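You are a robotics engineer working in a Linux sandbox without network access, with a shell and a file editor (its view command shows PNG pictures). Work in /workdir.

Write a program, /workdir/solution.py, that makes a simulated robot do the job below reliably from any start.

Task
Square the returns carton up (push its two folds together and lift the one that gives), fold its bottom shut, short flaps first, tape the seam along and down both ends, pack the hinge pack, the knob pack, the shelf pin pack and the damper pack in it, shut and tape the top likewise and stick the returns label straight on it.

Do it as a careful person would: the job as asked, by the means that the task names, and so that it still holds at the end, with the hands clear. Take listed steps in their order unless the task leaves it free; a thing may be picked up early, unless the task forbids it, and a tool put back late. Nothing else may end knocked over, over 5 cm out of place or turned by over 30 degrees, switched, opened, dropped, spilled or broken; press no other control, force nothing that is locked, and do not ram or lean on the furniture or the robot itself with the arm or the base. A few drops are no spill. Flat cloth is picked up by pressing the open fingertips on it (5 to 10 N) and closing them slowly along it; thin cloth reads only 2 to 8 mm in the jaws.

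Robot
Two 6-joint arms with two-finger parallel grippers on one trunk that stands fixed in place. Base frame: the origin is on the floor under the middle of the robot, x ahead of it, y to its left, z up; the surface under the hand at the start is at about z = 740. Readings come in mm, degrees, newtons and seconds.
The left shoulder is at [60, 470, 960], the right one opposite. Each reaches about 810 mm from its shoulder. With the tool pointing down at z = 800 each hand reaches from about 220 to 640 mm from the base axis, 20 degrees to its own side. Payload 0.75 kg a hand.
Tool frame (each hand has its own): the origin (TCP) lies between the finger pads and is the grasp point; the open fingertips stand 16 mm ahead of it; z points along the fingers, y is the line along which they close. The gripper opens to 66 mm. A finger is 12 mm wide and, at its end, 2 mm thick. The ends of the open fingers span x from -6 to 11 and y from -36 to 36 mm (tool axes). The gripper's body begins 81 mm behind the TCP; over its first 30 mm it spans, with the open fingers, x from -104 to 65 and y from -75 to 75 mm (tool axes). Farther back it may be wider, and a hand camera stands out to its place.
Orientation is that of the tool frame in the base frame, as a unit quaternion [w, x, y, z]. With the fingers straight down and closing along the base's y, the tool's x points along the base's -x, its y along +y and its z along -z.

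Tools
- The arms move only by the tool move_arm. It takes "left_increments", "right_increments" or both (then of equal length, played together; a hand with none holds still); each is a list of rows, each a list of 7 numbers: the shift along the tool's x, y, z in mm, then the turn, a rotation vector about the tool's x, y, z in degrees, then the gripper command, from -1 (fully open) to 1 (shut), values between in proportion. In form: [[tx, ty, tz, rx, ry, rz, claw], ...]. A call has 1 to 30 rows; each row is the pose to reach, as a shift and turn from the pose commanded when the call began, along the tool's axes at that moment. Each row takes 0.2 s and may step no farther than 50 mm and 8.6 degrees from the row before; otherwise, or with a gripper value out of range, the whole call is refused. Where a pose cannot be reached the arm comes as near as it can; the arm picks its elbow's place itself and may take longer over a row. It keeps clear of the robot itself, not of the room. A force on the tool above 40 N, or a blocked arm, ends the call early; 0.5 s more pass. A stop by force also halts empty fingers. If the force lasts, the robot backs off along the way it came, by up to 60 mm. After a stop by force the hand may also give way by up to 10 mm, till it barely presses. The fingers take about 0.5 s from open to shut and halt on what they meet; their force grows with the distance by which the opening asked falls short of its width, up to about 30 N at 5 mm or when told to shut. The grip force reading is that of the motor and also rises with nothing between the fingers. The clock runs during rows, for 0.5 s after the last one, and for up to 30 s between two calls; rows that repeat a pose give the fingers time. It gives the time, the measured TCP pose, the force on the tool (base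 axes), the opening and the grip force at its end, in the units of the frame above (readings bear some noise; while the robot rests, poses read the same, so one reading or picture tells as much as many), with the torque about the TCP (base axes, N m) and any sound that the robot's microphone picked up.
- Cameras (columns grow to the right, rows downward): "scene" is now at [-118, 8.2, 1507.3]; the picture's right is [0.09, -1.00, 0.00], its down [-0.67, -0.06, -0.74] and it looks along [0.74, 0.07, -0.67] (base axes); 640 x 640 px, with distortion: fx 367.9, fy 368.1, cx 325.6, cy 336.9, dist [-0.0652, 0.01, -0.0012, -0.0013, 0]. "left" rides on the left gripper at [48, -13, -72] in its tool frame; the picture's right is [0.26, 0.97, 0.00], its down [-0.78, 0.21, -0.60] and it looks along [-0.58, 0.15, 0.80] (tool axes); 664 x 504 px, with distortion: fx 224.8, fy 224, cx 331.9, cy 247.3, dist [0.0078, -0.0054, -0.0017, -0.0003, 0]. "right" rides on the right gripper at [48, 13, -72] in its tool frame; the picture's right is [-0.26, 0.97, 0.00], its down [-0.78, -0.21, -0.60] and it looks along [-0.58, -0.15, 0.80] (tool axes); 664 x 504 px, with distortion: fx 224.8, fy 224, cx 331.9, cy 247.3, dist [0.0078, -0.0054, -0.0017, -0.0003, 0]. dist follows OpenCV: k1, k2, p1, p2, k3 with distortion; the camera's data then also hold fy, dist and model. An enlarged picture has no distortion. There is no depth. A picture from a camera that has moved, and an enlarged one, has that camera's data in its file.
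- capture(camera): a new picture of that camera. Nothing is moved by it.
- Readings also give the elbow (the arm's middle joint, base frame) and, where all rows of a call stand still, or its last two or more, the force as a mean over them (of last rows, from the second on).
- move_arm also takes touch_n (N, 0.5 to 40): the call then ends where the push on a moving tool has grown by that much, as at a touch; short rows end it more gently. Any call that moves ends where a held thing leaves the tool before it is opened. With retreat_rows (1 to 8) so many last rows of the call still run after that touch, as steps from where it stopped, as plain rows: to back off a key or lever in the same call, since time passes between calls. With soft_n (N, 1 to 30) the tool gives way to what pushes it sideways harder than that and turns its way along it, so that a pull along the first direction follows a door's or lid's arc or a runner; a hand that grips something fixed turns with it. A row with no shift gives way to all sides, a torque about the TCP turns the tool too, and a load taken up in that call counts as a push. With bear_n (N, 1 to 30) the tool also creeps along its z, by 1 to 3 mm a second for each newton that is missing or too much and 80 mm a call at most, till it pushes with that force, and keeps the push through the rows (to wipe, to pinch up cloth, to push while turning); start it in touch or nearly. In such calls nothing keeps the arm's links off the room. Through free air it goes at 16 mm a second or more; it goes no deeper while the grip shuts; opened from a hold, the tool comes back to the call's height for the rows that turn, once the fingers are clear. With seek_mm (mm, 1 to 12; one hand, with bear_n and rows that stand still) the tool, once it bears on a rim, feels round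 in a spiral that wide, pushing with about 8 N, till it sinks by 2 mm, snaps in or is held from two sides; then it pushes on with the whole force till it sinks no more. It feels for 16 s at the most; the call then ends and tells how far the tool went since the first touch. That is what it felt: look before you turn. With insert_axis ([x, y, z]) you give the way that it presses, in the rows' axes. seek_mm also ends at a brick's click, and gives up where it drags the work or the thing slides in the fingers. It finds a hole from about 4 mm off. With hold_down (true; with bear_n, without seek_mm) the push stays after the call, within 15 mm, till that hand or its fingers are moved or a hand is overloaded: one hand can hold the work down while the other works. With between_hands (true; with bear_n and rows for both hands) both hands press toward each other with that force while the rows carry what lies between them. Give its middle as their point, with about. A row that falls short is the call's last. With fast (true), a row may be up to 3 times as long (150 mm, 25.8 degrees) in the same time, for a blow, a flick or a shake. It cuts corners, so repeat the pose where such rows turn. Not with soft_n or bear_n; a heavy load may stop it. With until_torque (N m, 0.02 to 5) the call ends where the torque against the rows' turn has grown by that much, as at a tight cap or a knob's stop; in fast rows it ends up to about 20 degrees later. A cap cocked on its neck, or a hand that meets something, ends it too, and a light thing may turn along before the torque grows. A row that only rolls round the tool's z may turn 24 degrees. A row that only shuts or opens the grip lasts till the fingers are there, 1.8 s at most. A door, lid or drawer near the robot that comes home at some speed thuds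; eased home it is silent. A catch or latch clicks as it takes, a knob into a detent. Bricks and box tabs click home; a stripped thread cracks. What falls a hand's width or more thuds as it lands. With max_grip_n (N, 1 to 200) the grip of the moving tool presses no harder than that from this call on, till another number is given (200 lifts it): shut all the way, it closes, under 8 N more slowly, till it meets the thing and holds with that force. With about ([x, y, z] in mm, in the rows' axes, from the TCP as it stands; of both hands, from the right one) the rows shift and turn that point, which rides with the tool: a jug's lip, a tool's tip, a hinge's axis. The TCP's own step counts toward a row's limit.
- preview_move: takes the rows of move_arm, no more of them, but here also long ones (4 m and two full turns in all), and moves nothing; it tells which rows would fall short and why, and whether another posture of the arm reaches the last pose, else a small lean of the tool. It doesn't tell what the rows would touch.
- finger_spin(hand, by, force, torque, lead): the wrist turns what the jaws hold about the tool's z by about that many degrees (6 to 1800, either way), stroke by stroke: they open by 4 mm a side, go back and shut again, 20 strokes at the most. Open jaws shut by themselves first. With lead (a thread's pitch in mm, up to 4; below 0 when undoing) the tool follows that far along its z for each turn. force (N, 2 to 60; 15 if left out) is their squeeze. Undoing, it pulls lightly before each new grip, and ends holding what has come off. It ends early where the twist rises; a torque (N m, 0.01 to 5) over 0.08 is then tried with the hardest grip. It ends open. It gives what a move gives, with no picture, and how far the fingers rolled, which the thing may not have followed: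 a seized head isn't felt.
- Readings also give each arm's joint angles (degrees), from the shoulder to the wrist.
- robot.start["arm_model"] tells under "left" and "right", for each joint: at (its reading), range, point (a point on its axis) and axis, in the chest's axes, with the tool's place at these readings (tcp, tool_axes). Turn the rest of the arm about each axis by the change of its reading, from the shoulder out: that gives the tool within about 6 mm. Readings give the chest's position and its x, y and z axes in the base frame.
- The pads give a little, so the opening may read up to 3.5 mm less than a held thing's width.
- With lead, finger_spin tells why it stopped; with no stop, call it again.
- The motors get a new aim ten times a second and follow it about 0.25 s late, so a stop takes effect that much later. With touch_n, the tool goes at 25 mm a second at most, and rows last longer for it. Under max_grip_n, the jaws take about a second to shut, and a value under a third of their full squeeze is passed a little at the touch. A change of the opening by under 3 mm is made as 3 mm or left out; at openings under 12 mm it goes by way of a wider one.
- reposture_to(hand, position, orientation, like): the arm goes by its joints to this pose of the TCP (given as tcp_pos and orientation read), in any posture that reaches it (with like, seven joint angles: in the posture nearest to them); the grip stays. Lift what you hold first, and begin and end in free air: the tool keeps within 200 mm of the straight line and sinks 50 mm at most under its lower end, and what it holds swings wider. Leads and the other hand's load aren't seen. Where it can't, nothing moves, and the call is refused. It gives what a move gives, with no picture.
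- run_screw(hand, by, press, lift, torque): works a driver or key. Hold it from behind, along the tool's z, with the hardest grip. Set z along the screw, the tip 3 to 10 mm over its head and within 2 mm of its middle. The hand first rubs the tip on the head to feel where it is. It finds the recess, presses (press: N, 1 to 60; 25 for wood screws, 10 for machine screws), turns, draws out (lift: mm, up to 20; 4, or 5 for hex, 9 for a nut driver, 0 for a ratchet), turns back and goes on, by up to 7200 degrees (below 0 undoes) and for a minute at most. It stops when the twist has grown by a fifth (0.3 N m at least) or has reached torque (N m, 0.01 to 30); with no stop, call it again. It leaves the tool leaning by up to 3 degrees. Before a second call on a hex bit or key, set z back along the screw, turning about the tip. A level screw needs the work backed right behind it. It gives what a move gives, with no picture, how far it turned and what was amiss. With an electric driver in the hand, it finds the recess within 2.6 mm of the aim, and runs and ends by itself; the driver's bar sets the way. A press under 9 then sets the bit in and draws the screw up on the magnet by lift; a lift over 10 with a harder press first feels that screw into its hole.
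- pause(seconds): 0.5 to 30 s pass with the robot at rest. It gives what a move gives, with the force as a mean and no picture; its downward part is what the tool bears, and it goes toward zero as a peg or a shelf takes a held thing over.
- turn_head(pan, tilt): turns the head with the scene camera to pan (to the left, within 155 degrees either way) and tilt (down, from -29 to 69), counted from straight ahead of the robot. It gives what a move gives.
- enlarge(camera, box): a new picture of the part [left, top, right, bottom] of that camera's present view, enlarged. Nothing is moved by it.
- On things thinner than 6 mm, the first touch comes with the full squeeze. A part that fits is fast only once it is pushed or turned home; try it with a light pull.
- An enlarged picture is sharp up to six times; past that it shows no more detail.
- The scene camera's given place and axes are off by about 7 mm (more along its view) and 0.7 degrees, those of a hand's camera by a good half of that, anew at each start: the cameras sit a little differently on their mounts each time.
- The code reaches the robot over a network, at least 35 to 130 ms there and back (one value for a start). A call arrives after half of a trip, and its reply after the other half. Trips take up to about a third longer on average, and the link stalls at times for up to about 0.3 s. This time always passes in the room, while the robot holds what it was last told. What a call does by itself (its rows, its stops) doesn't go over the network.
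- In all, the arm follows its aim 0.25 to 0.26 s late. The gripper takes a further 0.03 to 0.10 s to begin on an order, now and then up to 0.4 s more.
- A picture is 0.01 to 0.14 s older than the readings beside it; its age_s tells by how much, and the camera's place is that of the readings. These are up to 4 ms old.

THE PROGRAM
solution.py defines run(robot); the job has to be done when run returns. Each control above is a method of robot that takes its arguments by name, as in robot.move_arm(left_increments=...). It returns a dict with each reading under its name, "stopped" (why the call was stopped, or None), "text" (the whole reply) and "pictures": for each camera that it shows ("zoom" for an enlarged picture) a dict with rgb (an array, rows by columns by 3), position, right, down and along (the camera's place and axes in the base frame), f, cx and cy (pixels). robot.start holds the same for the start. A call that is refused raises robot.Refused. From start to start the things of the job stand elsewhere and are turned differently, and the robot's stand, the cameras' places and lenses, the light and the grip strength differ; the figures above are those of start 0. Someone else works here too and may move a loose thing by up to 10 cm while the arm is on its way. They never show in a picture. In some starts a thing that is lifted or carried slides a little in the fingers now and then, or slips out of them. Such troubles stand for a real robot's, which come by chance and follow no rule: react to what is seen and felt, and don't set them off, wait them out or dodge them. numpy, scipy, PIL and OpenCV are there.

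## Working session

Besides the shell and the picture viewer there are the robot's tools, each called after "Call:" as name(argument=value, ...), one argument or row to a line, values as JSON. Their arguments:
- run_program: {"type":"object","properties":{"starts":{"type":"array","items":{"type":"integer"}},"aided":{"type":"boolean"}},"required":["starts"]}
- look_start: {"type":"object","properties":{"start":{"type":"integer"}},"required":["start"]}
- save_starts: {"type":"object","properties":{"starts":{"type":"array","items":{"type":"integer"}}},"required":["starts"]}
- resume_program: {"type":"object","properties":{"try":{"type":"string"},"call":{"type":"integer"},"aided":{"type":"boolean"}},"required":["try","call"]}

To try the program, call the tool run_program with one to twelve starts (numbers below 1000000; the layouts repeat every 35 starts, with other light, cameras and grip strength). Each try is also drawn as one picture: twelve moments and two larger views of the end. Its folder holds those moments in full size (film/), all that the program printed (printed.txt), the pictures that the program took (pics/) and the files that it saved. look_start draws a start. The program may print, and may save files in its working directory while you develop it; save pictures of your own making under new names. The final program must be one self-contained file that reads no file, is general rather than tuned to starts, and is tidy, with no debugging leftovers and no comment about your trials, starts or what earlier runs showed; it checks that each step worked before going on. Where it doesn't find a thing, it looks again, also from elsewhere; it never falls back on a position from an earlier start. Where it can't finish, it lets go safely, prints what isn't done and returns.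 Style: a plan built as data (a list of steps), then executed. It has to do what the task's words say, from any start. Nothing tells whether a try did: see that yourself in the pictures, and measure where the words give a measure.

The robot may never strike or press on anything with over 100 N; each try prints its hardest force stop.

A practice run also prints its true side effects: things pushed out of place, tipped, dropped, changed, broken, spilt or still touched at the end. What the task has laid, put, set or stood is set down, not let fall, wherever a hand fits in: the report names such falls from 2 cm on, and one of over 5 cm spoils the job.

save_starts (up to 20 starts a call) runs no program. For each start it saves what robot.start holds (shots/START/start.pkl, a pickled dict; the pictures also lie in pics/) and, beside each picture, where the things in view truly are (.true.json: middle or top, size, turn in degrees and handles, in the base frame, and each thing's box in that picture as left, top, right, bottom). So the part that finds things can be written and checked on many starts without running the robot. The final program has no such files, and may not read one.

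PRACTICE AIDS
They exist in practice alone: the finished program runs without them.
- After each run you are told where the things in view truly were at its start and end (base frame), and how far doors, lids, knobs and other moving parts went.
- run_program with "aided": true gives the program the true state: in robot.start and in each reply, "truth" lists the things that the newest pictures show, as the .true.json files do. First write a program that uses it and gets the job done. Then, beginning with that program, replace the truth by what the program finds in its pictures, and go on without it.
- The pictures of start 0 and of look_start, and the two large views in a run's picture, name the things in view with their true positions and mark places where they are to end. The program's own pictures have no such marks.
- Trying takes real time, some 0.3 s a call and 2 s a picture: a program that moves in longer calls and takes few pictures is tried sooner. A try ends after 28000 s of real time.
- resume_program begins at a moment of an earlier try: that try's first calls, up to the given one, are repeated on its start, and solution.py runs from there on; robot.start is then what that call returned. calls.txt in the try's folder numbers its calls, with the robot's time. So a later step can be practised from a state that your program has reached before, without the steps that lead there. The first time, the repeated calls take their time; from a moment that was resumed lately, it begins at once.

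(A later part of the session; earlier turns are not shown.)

View /workdir/my/m.png

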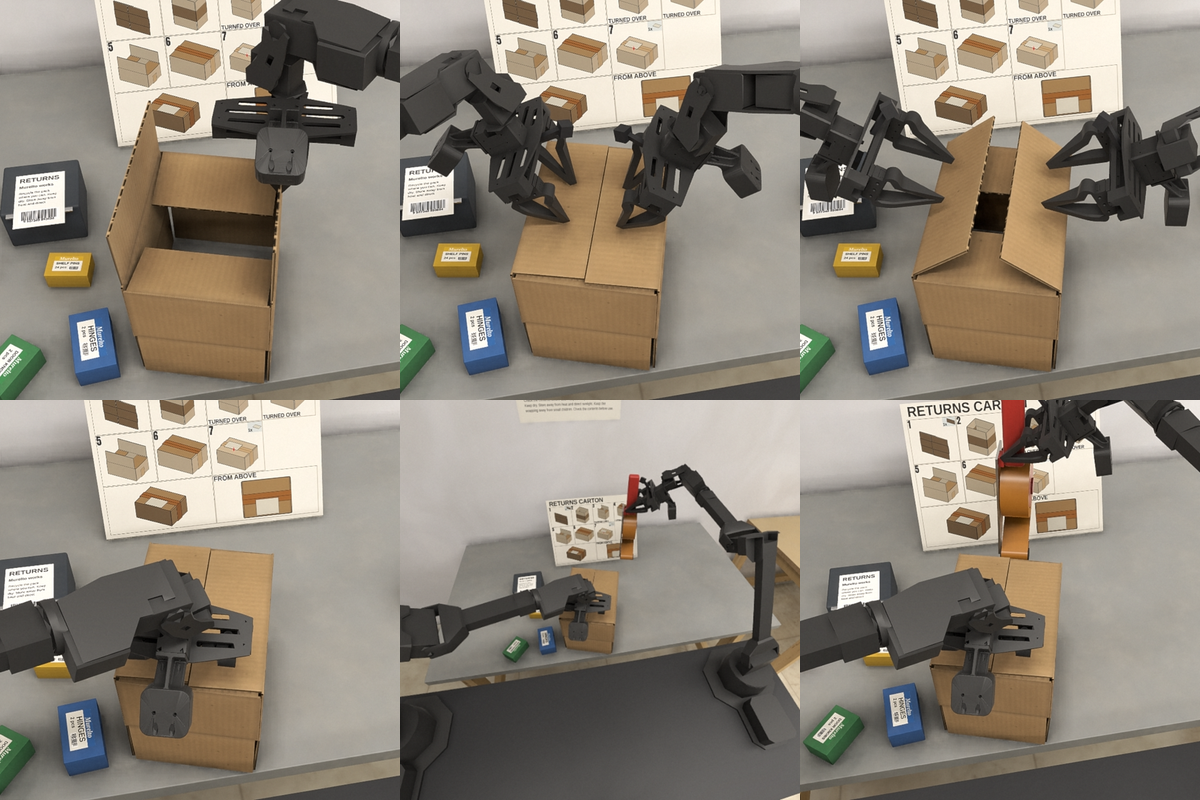

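```bash
cd /workdir && ls && wc -l prog/*.py dev/*.py && cat prog/00_geometry.py prog/10_arm.py
```

```text
a1.py
a2.py
a3.py
a4.py
a5.py
a6.py
a7.py
a8.py
build.py
dev
dry.py
lab.py
last.sh
mk.py
mont.py
my
pick_views.py
pics
prog
runs
shots
solution.py
src
start0
tools.py
  136 prog/00_geometry.py
  157 prog/10_arm.py
  185 prog/20_vision.py
   67 prog/30_things.py
  212 prog/40_rig.py
   12 prog/50_job.py
   28 dev/c0.py
   14 dev/f1.py
   15 dev/f2.py
   12 dev/f3.py
   13 dev/f4.py
   30 dev/f5.py
   29 dev/f6.py
   10 dev/f7.py
   14 dev/g1.py
   18 dev/g2.py
    9 dev/g3.py
   90 dev/harness.py
   27 dev/s1.py
   17 dev/s2.py
   22 dev/s3.py
 1117 total
"""Erects, tapes, packs, closes and labels a returns carton with two soft arms.

Lengths are in mm, angles in degrees and forces in N; places are in the base
frame unless a name says otherwise.  The job is the list of steps in PLAN, at
the end of the file.
"""
import cv2
import numpy as np
from scipy.optimize import least_squares
from scipy.spatial.transform import Rotation


class Trouble(Exception):
    """A step did not have the effect that it should have."""


class Unreachable(Trouble):
    """An arm cannot take a pose, or finds no clear way to it."""


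# ------------------------------------------------------------------ geometry

X, Y, Z = np.eye(3)
TABLE = 740.0
CUBE = np.array([(x, y, z) for x in (-.5, .5) for y in (-.5, .5) for z in (-.5, .5)])


def vec(*numbers):
    return np.array(numbers, float)


def norm(v):
    return np.linalg.norm(v, axis=-1)


def unit(v):
    return np.asarray(v, float) / norm(v)


def sin(degrees):
    return np.sin(np.radians(degrees))


def cos(degrees):
    return np.cos(np.radians(degrees))


def angle_of(x, y):
    return np.degrees(np.arctan2(y, x))


def wrap(degrees, period=360):
    return (degrees + period / 2) % period - period / 2


def turn(rotation_vector):
    """Rotation matrix of a rotation vector."""
    return cv2.Rodrigues(np.radians(np.asarray(rotation_vector, float)))[0]


def turn_of(matrix):
    """Rotation vector of a rotation matrix."""
    return np.degrees(Rotation.from_matrix(matrix).as_rotvec())


def axes(z, x=None, y=None):
    """Rotation matrix with this z axis, and its x or y axis as near as can be to the one given."""
    z = unit(z)
    x = unit(np.cross(np.cross(z, x) if y is None else y, z))
    return np.column_stack([x, np.cross(z, x), z])


class Pose:
    """A place p and a rotation R.  pose @ other chains poses, pose @ points maps points."""

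    def __init__(self, p=(0, 0, 0), R=np.eye(3)):
        self.p, self.R = np.array(p, float), np.array(R, float)

    def __matmul__(self, other):
        if isinstance(other, Pose):
            return Pose(self @ other.p, self.R @ other.R)
        return self.p + np.asarray(other, float) @ self.R.T

    def __add__(self, shift):
        return Pose(self.p + shift, self.R)

    def __sub__(self, shift):
        return Pose(self.p - shift, self.R)

    @property
    def inverse(self):
        return Pose(-self.p @ self.R, self.R.T)

    @property
    def yaw(self):
        return angle_of(*self.R[:2, 0])

    def nudged(self, change):
        """Shifted by change[:3] and turned by change[3:], in its own axes."""
        return self @ Pose(change[:3], turn(change[3:]))

    def slid(self, change):
        """Shifted by change[:2] over the table and turned by change[2] about the vertical."""
        return Pose(self.p + (change[0], change[1], 0), turn(change[2] * Z) @ self.R)

    def swung(self, rotation_vector, about):
        """Turned about an axis through the point `about`."""
        R = turn(rotation_vector)
        return Pose(about + R @ (self.p - about), R @ self.R)

    def toward(self, other, share):
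        return Pose(self.p + share * (other.p - self.p), self.R @ turn(share * turn_of(self.R.T @ other.R)))


def placing(point, at, R):
    """The pose with rotation R that brings its own `point` to the place `at`."""
    return Pose(np.asarray(at, float) - R @ np.asarray(point, float), R)


def block(centre, size):
    """Corners of a box."""
    return np.asarray(centre, float) + CUBE * size


def drum(centre, radius, height, sides=24):
    """Corners of a prism that stands for an upright cylinder."""
    around = np.arange(sides) * 360 / sides
    rim = radius * np.column_stack([cos(around), sin(around), 0 * around])
    return np.asarray(centre, float) + np.vstack([rim - Z * height / 2, rim + Z * height / 2])


def box_distance(box, points):
    """Signed distance of points from a box, given as (pose of its middle, size)."""
    pose, size = box
    beyond = np.abs((points - pose.p) @ pose.R) - np.asarray(size) / 2
    return norm(np.maximum(beyond, 0)) + np.minimum(beyond.max(-1), 0)
# ---------------------------------------------------------------------- arms

HANDS = ("left", "right")
OPEN = 66.0
TIP = vec(3, 0, 15.5)  # the end of the shut fingers, in the tool frame
LINKS = [vec(0, 0, 0), vec(59.55, 0, 300), vec(0, 0, 200), vec(0, 0, 100), vec(0, 0, 104.7), vec(0, 0, 95.1)]
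LIMITS = np.array([(-175, 175), (-104, 70), (16, 178), (-175, 175), (-105, 126), (-175, 175)], float)
LINK_WEIGHTS = [(1, vec(21, 0, 226), 7.7), (2, vec(0, 0, 106), 3.1), (3, vec(0, 0, 51), 4.0),
                (4, vec(0, 0, 47), 1.1), (5, vec(-12, 0, -15), 5.9)]
STIFFNESS = vec(1.08, 4.7, 4.0, 1.35, 1.5, 0.5)  # N m for each degree that a joint is off its aim
REST = vec(0, -15, 95, 0, 90, 0)  # a posture that leaves the table free


def joint_turns(axis, degrees):
    """Rotation matrices about the y or z axis for an array of angles."""
    i, j = (0, 1) if axis == 2 else (2, 0)
    R = np.zeros(np.shape(degrees) + (3, 3))
    R[..., axis, axis] = 1
    R[..., i, i] = R[..., j, j] = cos(degrees)
    R[..., j, i] = sin(degrees)
    R[..., i, j] = -R[..., j, i]
    return R


class Arm:
    """One arm: its kinematics, what its readings are off by, and what it was last told.

    Joint angles are always as the motors read them; poses are where the tool truly is.
    """

    def __init__(self, name):
        self.name = name
        self.side = 1 if name == "right" else -1
        self.shoulder = vec(60, -470 * self.side, 960)
        self.error = np.zeros(12)  # joint zeros, then shift and turn of the shoulder
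        self.camera = None  # pose of the hand's camera in the tool frame
        self.joints = REST  # as last read
        self.goal = REST  # where they should be
        self.aim = REST  # what the motors were told, to get them there
        self.drift = np.zeros(6)  # the way that each joint last went, from -1 to 1
        self.effort = np.zeros(6)  # joint torques with which the tool is pressing
        self.opening = OPEN
        self.load = None  # (weight, its place in the tool frame)
        self.carried = np.zeros((0, 4))  # balls around what the hand holds, in the tool frame

    def chain(self, q):
        """Joint places (the last is the TCP), joint axes and link rotations for postures q."""
        places, joint_axes, links = [self.shoulder + 0 * q[..., :3]], [], []
        R = np.eye(3)
        for k, axis in enumerate((2, 1, 1, 2, 1, 2)):
            sign = self.side if axis == 2 else 1
            R = R @ joint_turns(axis, sign * q[..., k])
            joint_axes.append(sign * R[..., axis])
            links.append(R)
            places.append(places[-1] + R @ LINKS[k])
        return np.array(places), np.array(joint_axes), links

    def nominal(self, q):
        places, _, links = self.chain(q)
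        return Pose(places[-1], links[-1])

    def footing(self, error):
        return placing(self.shoulder, self.shoulder + error[6:9], turn(error[9:]))

    def pose_at(self, q, error=None):
        error = self.error if error is None else error
        return self.footing(error) @ self.nominal(q + error[:6])

    @property
    def pose(self):
        return self.pose_at(self.joints)

    @property
    def target(self):
        return self.pose_at(self.goal)

    def nominal_postures(self, pose):
        """The two wrist postures that give a pose; none if it is too far off."""
        wrist = pose.p - pose.R[:, 2] * (LINKS[4][2] + LINKS[5][2]) - self.shoulder
        upper, fore, span = norm(LINKS[1]), LINKS[2][2] + LINKS[3][2], norm(wrist)
        if not 20 < span < upper + fore:
            return []
        crook = angle_of(LINKS[1][2], LINKS[1][0])
        waist = angle_of(*wrist[:2])
        lift = np.degrees(np.arccos((upper ** 2 + span ** 2 - fore ** 2) / (2 * upper * span)))
        shoulder = angle_of(wrist[2], norm(wrist[:2])) - lift - crook
        elbow = 180 + crook - np.degrees(np.arccos((upper ** 2 + fore ** 2 - span ** 2) / (2 * upper * fore)))
        M = (turn(waist * Z) @ turn((shoulder + elbow) * Y)).T @ pose.R
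        roll, spin = angle_of(M[0, 2], M[1, 2]), angle_of(-M[2, 0], M[2, 1])
        bend = angle_of(M[2, 2], norm(M[:2, 2]))
        return [vec(self.side * waist, shoulder, elbow, self.side * wrap(roll + flip), sign * bend,
                    self.side * wrap(spin + flip)) for flip, sign in ((0, 1), (180, -1))]

    def postures(self, pose, margin=3):
        """The postures within the joints' ranges that bring the tool to a pose."""
        found = [q - self.error[:6] for q in self.nominal_postures(self.footing(self.error).inverse @ pose)]
        return [q for q in found if np.all((q > LIMITS[:, 0] + margin) & (q < LIMITS[:, 1] - margin))]

    def posture(self, pose, near):
        found = self.postures(pose)
        if not found:
            raise Unreachable(f"the {self.name} hand cannot reach {pose.p.round()}")
        return min(found, key=lambda q: np.abs(q - near).sum())

    def track(self, q, poses):
        """Postures, close together, that take the tool from posture q straight through the poses."""
        way = [q]
        for pose in poses:
            start = self.pose_at(way[-1])
            count = int(max(norm(pose.p - start.p) / 12, norm(turn_of(start.R.T @ pose.R)) / 4)) + 1
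            for k in range(count):
                way.append(self.posture(start.toward(pose, (k + 1) / count), way[-1]))
                if np.abs(way[-1] - way[-2]).max() > 35:
                    raise Unreachable(f"the {self.name} wrist would have to flip on the way")
        return np.array(way)

    def torques(self, q, force, at):
        """Joint torques of a force on the tool point `at`."""
        places, joint_axes, links = self.chain(q)
        return np.cross(joint_axes, places[-1] + links[-1] @ at - places[:-1]) @ force / 1000

    def lag(self, q, drift):
        """How far weight and friction keep the joints off their aim."""
        places, joint_axes, links = self.chain(q)
        own = np.zeros(6)
        for k, point, weight in LINK_WEIGHTS:
            lever = np.cross(joint_axes, places[k] + links[k] @ point - places[:-1])
            own[:k + 1] -= weight * lever[:k + 1, 2] / 1000
        extra = self.torques(q, -self.load[0] * Z, self.load[1]) if self.load else np.zeros(6)
        sag = vec(0, .26, 0, 0, 0, 0) + vec(0, .12, .12, .75, .2, .5) * own + extra / STIFFNESS
        friction = vec(.12, .29, .1, .13, .12, .18) + vec(0, .08, .08, .15, .1, 0) * np.abs(own + extra)
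        return sag - drift * friction

    def hand_balls(self, opening):
        """Balls (x, y, z, radius) that cover the hand and what it holds, in the tool frame."""
        fingers = [(x, side * (opening / 2 + y), z, r) for side in (-1, 1)
                   for x, y, z, r in ((3, 1, 11, 4.5), (2, 4, -2, 8), (0, 8, -19, 13), (0, 13, -40, 17), (0, 13, -65, 18))]
        rail = [(x, y, -98, 18) for x in (-16, 16) for y in (-52, -26, 0, 26, 52)]
        rest = [(51, 13 * self.side, -76, 14), (-79, 0, -106, 29), (-45, 0, -115, 18),
                (0, 0, -135, 30), (0, 0, -168, 32), (0, 0, -200, 40)]
        return np.vstack([fingers + rail + rest, self.carried])

    def balls(self, q, opening=None):
        """Centres (for each posture in q) and radii of balls that cover the hand and the forearm."""
        places, _, links = self.chain(np.atleast_2d(q) + self.error[:6])
        hand = self.hand_balls(self.opening if opening is None else opening)
        along = np.linspace(0, .88, 8)[:, None]
        centres = np.concatenate([places[-1][:, None] + hand[:, :3] @ links[-1].transpose(0, 2, 1),
                                  places[2][:, None] * (1 - along) + places[4][:, None] * along], axis=1)
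        return self.footing(self.error) @ centres, np.r_[hand[:, 3], np.full(len(along), 36)]


class Press:
    """A waypoint at which the tool's point `at` is also to press with a force."""

    def __init__(self, pose, force, at=TIP):
        self.pose, self.force, self.at = pose, np.asarray(force, float), at
```

```bash
cd /workdir && cat prog/40_rig.py prog/50_job.py prog/30_things.py
```

```text
# ----------------------------------------------------------------- the robot

class Rig:
    """Moves the two arms through true poses and takes pictures with true camera poses."""

    def __init__(self, robot):
        self.robot = robot
        self.arms = {hand: Arm(hand) for hand in HANDS}
        self.left, self.right = self.arms["left"], self.arms["right"]
        self.obstacles = dict(FURNITURE)
        self.head_error = np.zeros(6)
        self.overview = None  # the last whole view of the scene camera
        self.balance = {}
        self.chance = np.random.default_rng(0)
        self.read(robot.start)
        for arm in self.arms.values():
            arm.goal = arm.aim = arm.joints

    def call(self, control, **arguments):
        reply = getattr(self.robot, control)(**arguments)
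        self.read(reply)
        return reply

    def read(self, reply):
        if "left_tcp_pos" not in reply:
            return
        self.readings = {key: value for key, value in reply.items() if key != "pictures"}
        for hand, arm in self.arms.items():
            rough = np.delete(reply[hand + "_joint angles"], 2)
            told = Pose(reply[hand + "_tcp_pos"], Rotation.from_quat(np.roll(reply[hand + "_orientation"], -1)).as_matrix())
            finer = [q for q in arm.nominal_postures(told) if np.abs(q - rough).max() < .5]
            arm.joints = (finer[0] + rough) / 2 if finer else rough

    def width(self, hand):
        return self.readings[hand + "_gripper_width"]

    # Moving

    def relax(self, hand):
        """Aims an arm at where it is, so that it presses on nothing and its aim is known exactly."""
        arm = self.arms[hand]
        arm.goal, arm.effort, arm.drift = arm.joints, np.zeros(6), np.zeros(6)
        arm.aim = arm.joints - arm.lag(arm.joints, arm.drift)
        pose = arm.nominal(arm.aim)
        try:
            self.call("reposture_to", hand=hand, position=pose.p.tolist(), like=np.insert(arm.aim, 2, 0).tolist(),
                      orientation=np.roll(Rotation.from_matrix(pose.R).as_quat(), 1).tolist())
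        except self.robot.Refused:
            arm.aim = arm.joints

    def play(self, rows, **options):
        """Sends rows of motor aims to the arms.  Raises Trouble if the robot stops short."""
        arguments = {}
        for hand, aims in rows.items():
            arm = self.arms[hand]
            steps = [arm.nominal(arm.aim).inverse @ arm.nominal(aim) for aim in aims]
            claw = 1 - 2 * arm.opening / OPEN
            arguments[hand + "_increments"] = [np.r_[step.p, turn_of(step.R), claw].tolist() for step in steps]
        reply = self.call("move_arm", **arguments, **options)
        reason = reply["stopped"] or next((key for key in reply if "out of reach" in key), None)
        for hand, aims in rows.items():
            self.arms[hand].aim = aims[-1]
            if reason:
                self.relax(hand)
        if reason:
            raise Trouble(f"a move ended early ({reason})")

    def move(self, speed=150, dwell=0, **paths):
        """Takes one or both hands through waypoints, in step with each other.

        A waypoint is a Pose or a Press, reached on a straight line, or a posture, reached by the joints.
        """
        paths = {hand: path if isinstance(path, list) else [path] for hand, path in paths.items()}
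        states = {hand: [np.r_[self.arms[hand].goal, self.arms[hand].effort]] for hand in paths}
        for k in range(max(map(len, paths.values()))):
            legs = {hand: self.leg(self.arms[hand], states[hand][-1], path[min(k, len(path) - 1)])
                    for hand, path in paths.items()}
            shares = np.linspace(0, 1, max(map(len, legs.values())))[1:]
            for hand, leg in legs.items():
                states[hand] += list(resample(leg, np.linspace(0, 1, len(leg)), shares))
        states = {hand: np.array(way) for hand, way in states.items()}
        clock = np.r_[0, np.cumsum(np.max([self.rows_for(self.arms[hand], way, speed)
                                           for hand, way in states.items()], axis=0))]
        calls = int(clock[-1] / (26 - dwell)) + 1
        for k in range(calls):
            times = clock[-1] / calls * (k + eased(clock[-1] / calls))
            rows = {hand: [self.aim_for(self.arms[hand], state) for state in resample(way, clock, times)]
                    for hand, way in states.items()}
            self.play({hand: aims + aims[-1:] * dwell * (k == calls - 1) for hand, aims in rows.items()})

    @staticmethod
    def leg(arm, state, waypoint):
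        """Postures and pressing torques, side by side, from a state to a waypoint."""
        if isinstance(waypoint, np.ndarray):
            way = np.linspace(state[:6], waypoint, int(np.abs(waypoint - state[:6]).max() / 2) + 2)
        else:
            way = arm.track(state[:6], [waypoint.pose if isinstance(waypoint, Press) else waypoint])
        effort = arm.torques(way[-1], waypoint.force, waypoint.at) if isinstance(waypoint, Press) else np.zeros(6)
        return np.hstack([way, np.linspace(state[6:], effort, len(way))])

    @staticmethod
    def rows_for(arm, states, speed):
        """How many rows of 0.2 s each step between states is to take."""
        aims = states[:, :6] + states[:, 6:] / STIFFNESS
        places, _, links = arm.chain(aims)
        turned = norm(turn_of(links[-1][:-1].transpose(0, 2, 1) @ links[-1][1:]))
        return np.max([norm(np.diff(places[-1], axis=0)) / min(speed / 5, 32), turned / min(speed / 12, 6.2),
                       np.abs(np.diff(aims, axis=0)).max(1) / 12], axis=0) + 1e-6

    @staticmethod
    def aim_for(arm, state):
        """The motor aim that brings the joints to a state against weight and friction."""
        arm.drift = np.clip(arm.drift + np.clip((state[:6] - arm.goal) / .15, -1.2, 1.2), -1, 1)
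        arm.goal, arm.effort = state[:6], state[6:]
        aim = arm.goal - arm.lag(arm.goal, arm.drift) + arm.effort / STIFFNESS
        return np.clip(aim, LIMITS[:, 0] + .5, LIMITS[:, 1] - .5)

    def grip(self, force=200, **openings):
        """Sets the opening of one or both hands."""
        for hand, opening in openings.items():
            self.arms[hand].opening = opening
        self.play({hand: [self.arms[hand].aim] * 3 for hand in openings}, max_grip_n=force)

    # Keeping clear

    def clearance(self, hand, postures, ignore=(), opening=None):
        """For each posture, the least distance of the arm from the obstacles and from the other arm."""
        centres, radii = self.arms[hand].balls(postures, opening)
        gaps = [box_distance(box, centres) for name, boxes in self.obstacles.items() if name not in ignore
                for box in boxes]
        for other in self.arms.values():
            if other.name != hand and other.name not in ignore:
                others, other_radii = other.balls(other.goal)
                gaps.append((norm(centres[:, :, None] - others[0]) - other_radii).min(-1) - 10)
        return (np.min(gaps, axis=0) - radii).min(-1)

    def way_is_clear(self, hand, corners, margin=28):
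        """Whether a way through postures keeps a margin, or near its ends as much as they have."""
        way = np.vstack([np.linspace(a, b, int(np.abs(b - a).max() / 3) + 2) for a, b in zip(corners, corners[1:])])
        centres = self.arms[hand].balls(way)[0]
        gone = np.r_[0, np.cumsum(norm(np.diff(centres, axis=0)).max(1))]
        gaps = self.clearance(hand, way)
        needed = np.minimum(gaps[0] - 2 + .15 * gone, gaps[-1] - 2 + .15 * (gone[-1] - gone))
        return np.all(gaps > np.minimum(needed, margin))

    def route(self, hand, end):
        """Postures that lead an arm clear of everything to the posture `end`."""
        arm = self.arms[hand]

        def raised(q, height):
            above = arm.postures(arm.pose_at(q) + height * Z)
            near = [p for p in above if np.abs(p - q).max() < 70]
            return near[0] if near else np.clip(q - vec(0, height / 8, 0, 0, 0, 0), *(LIMITS + (4, -4)).T)

        start = arm.goal
        vias = [[]] + [[raised(start, height), raised(end, height)] for height in (50, 100, 170, 250)]
        for spread in np.repeat((10, 20, 30, 45), 50):
            pair = [q + self.chance.normal(size=6) * spread * vec(.8, .7, .7, 1, 1, 1) - vec(.4, .6, 0, 0, 0, 0) * spread
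                    for q in (start, end)]
            vias.append([np.clip(q, *(LIMITS + (4, -4)).T) for q in pair])
        for via in vias:
            if self.way_is_clear(hand, [start, *via, end]):
                return [*via, end]
        raise Unreachable(f"the {hand} arm has no clear way to {arm.pose_at(end).p.round()}")

    def posture_for(self, hand, poses):
        """A posture at the first pose from which the arm can go on through the others."""
        arm = self.arms[hand]
        poses = [pose.pose if isinstance(pose, Press) else pose for pose in poses]
        for q in sorted(arm.postures(poses[0]), key=lambda q: abs(q[3]) + .3 * np.abs(q - arm.goal).max()):
            try:
                arm.track(q, poses[1:])
                return q
            except Unreachable:
                continue
        raise Unreachable(f"the {hand} hand cannot work at {poses[-1].p.round()}")

    def travel(self, hand, goal, then=()):
        """Takes a hand through free air to a posture, or to a pose from which it can follow `then`."""
        end = goal if isinstance(goal, np.ndarray) else self.posture_for(hand, [goal, *then])
        if np.abs(end - self.arms[hand].goal).max() > .05:
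            self.move(speed=200, **{hand: self.route(hand, end)})

    # Looking

    def look(self, camera="scene", at=None, span=500):
        """A new view; with `at`, of the scene camera enlarged to show `span` mm around that place."""
        if at is None:
            view = View(self.call("capture", camera=camera)["pictures"][camera], self.balance.get(camera))
        else:
            whole = self.overview
            size = len(whole.value)
            half = min(span / 2 * whole.lens[0, 0] / (whole.pose.inverse @ at)[2], size / 2)
            middle = np.clip(whole.pixels(at), half, size - half)
            box = [int(edge) for edge in np.r_[middle - half, middle + half]]
            view = View(self.call("enlarge", camera=camera, box=box)["pictures"]["zoom"], whole.balance)
        if camera == "scene":
            view.pose = view.told.nudged(self.head_error)
            self.overview = view if at is None else self.overview
        elif self.arms[camera].camera:
            view.pose = self.arms[camera].pose @ self.arms[camera].camera
        return view


def resample(rows, times, new_times):
    return np.column_stack([np.interp(new_times, times, column) for column in np.transpose(rows)])


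def eased(rows):
    """Shares of a way that takes this many rows at full speed, with a gentle start and stop."""
    speeds = np.r_[.5, np.ones(int(np.ceil(max(rows - 1.3, 0)))), .55, .25]
    return np.cumsum(speeds) / speeds.sum()
# ------------------------------------------------------------------- the job

class Job:
    """The robot and what is known of the things on the table."""

    def __init__(self, robot):
        self.rig = Rig(robot)
        self.places = {}

    def note(self, name, pose):
        self.places[name] = pose
        self.rig.obstacles[name] = [(pose @ Pose(middle), size) for middle, size in BULKS[name]]
# -------------------------------------------------------------------- things

# The carton's frame: origin in its middle, x along the long walls, z toward the end that is worked on.
LENGTH, WIDTH, HEIGHT, CARD, FLAP = 240.0, 170.0, 101.0, 3.6, 86.5
FLAT = 2.0  # the angle between the walls of the flat carton
LYING = axes(-X, x=-Y)  # on a long wall, with its bottom toward the robot

PACKS = {  # colour, size
    "hinge pack": ("blue", vec(95, 55, 38)),
    "knob pack": ("green", vec(80, 50, 36)),
    "shelf pin pack": ("yellow", vec(65, 45, 30)),
    "damper pack": ("red", vec(75, 45, 32)),
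}

# The gun's frame: origin in the roller's middle, x from the handle to the nose, z along the roller.
ROLLER, ROLL = 12.0, 54.3  # radii
ROLL_AT, HANDLE_AT, HANDLE = vec(-104.7, 60.3, 0), vec(-229.8, 33.3, 0), vec(129.4, 20.4, 30.6)
GUN_SHAPE = [np.vstack([block(HANDLE_AT, HANDLE - 5 * (1 - e)) for e in np.eye(3)]), drum(ROLL_AT, ROLL, 48)]
GUN_LEVEL = TABLE + 29

LABEL = vec(114, 76, .4)  # its x runs from the free end into the feeder
LABEL_LEVEL = TABLE + 75

FINGER = np.array([(-1.4, 0, 15.2), (8, 0, 15.2), (-1.4, 2, 15.2), (8, 2, 15.2),
                   (-14.3, 3.2, -22), (12, 3.2, -22), (-10, 17.6, -22), (15.8, 17.6, -22)]) + Y * OPEN / 2

FURNITURE = {
    "table": [(Pose((600, 0, TABLE - 100)), (1200, 2400, 200))],
    "stand": [(Pose((-130, 0, 770)), (610, 1400, 100))] + [(Pose((40, y, 880)), (190, 170, 200)) for y in (470, -470)],
}


def carton_shape(corner=90.0, upper=(0, 0, 0, 0), lower=(0, 0, 0, 0)):
    """Walls and flaps.  The walls go round from the one at -y; a flap's angle is 90 when it is shut."""
    slant = vec(cos(corner), sin(corner), 0)
    folds = [(a * LENGTH * X + b * WIDTH * slant) / 2 for a, b in ((-1, -1), (1, -1), (1, 1), (-1, 1))]
    shape = []
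    for k, (start, end) in enumerate(zip(folds, folds[1:] + folds[:1])):
        wall = Pose((start + end) / 2, axes(Z, x=end - start)) @ Pose(-Y * CARD / 2)
        length, height = norm(end - start), HEIGHT - 2 * CARD * (k % 2)
        shape.append(wall @ block((0, 0, 0), (length, CARD, height)))
        for up, fold in ((1, upper[k]), (-1, lower[k])):
            hinge = wall @ Pose(up * Z * height / 2, turn(-up * fold * X))
            shape.append(hinge @ block(up * Z * FLAP / 2, (length - 6, CARD, FLAP)))
    return shape


def lying_level(corner):
    """Height of the middle of a carton that lies on a long wall."""
    return TABLE + CARD + WIDTH / 2 * sin(corner)


LOOKS = {  # how find_on_table knows each thing
    "carton": dict(shape=carton_shape(FLAT), colour="card", rest=Pose(Z * lying_level(FLAT), LYING),
                   yaws=range(-80, 81, 10)),
    "tape gun": dict(shape=GUN_SHAPE, colour="warm", rest=Pose(Z * GUN_LEVEL), yaws=range(0, 360, 8),
                     seed="tape", anchor=ROLL_AT),
    **{name: dict(shape=[block((0, 0, 0), size)], colour=colour, rest=Pose(Z * (TABLE + size[2] / 2)),
                  yaws=range(0, 180, 15)) for name, (colour, size) in PACKS.items()},
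}

BULKS = {  # boxes (middle, size) that cover each thing, in its own frame
    "tape gun": [(ROLL_AT, (104, 52, 54)), (ROLL_AT, (52, 104, 54)), (ROLL_AT, (82, 82, 54)),
                 (HANDLE_AT, HANDLE), ((-25, 12, 0), (80, 52, 54))],
    "label": [((26, 0, -37.5), (122, 124, 76)), ((0, 0, -3), (116, 84, 8))],
    **{name: [((0, 0, 0), size)] for name, (_, size) in PACKS.items()},
}
```

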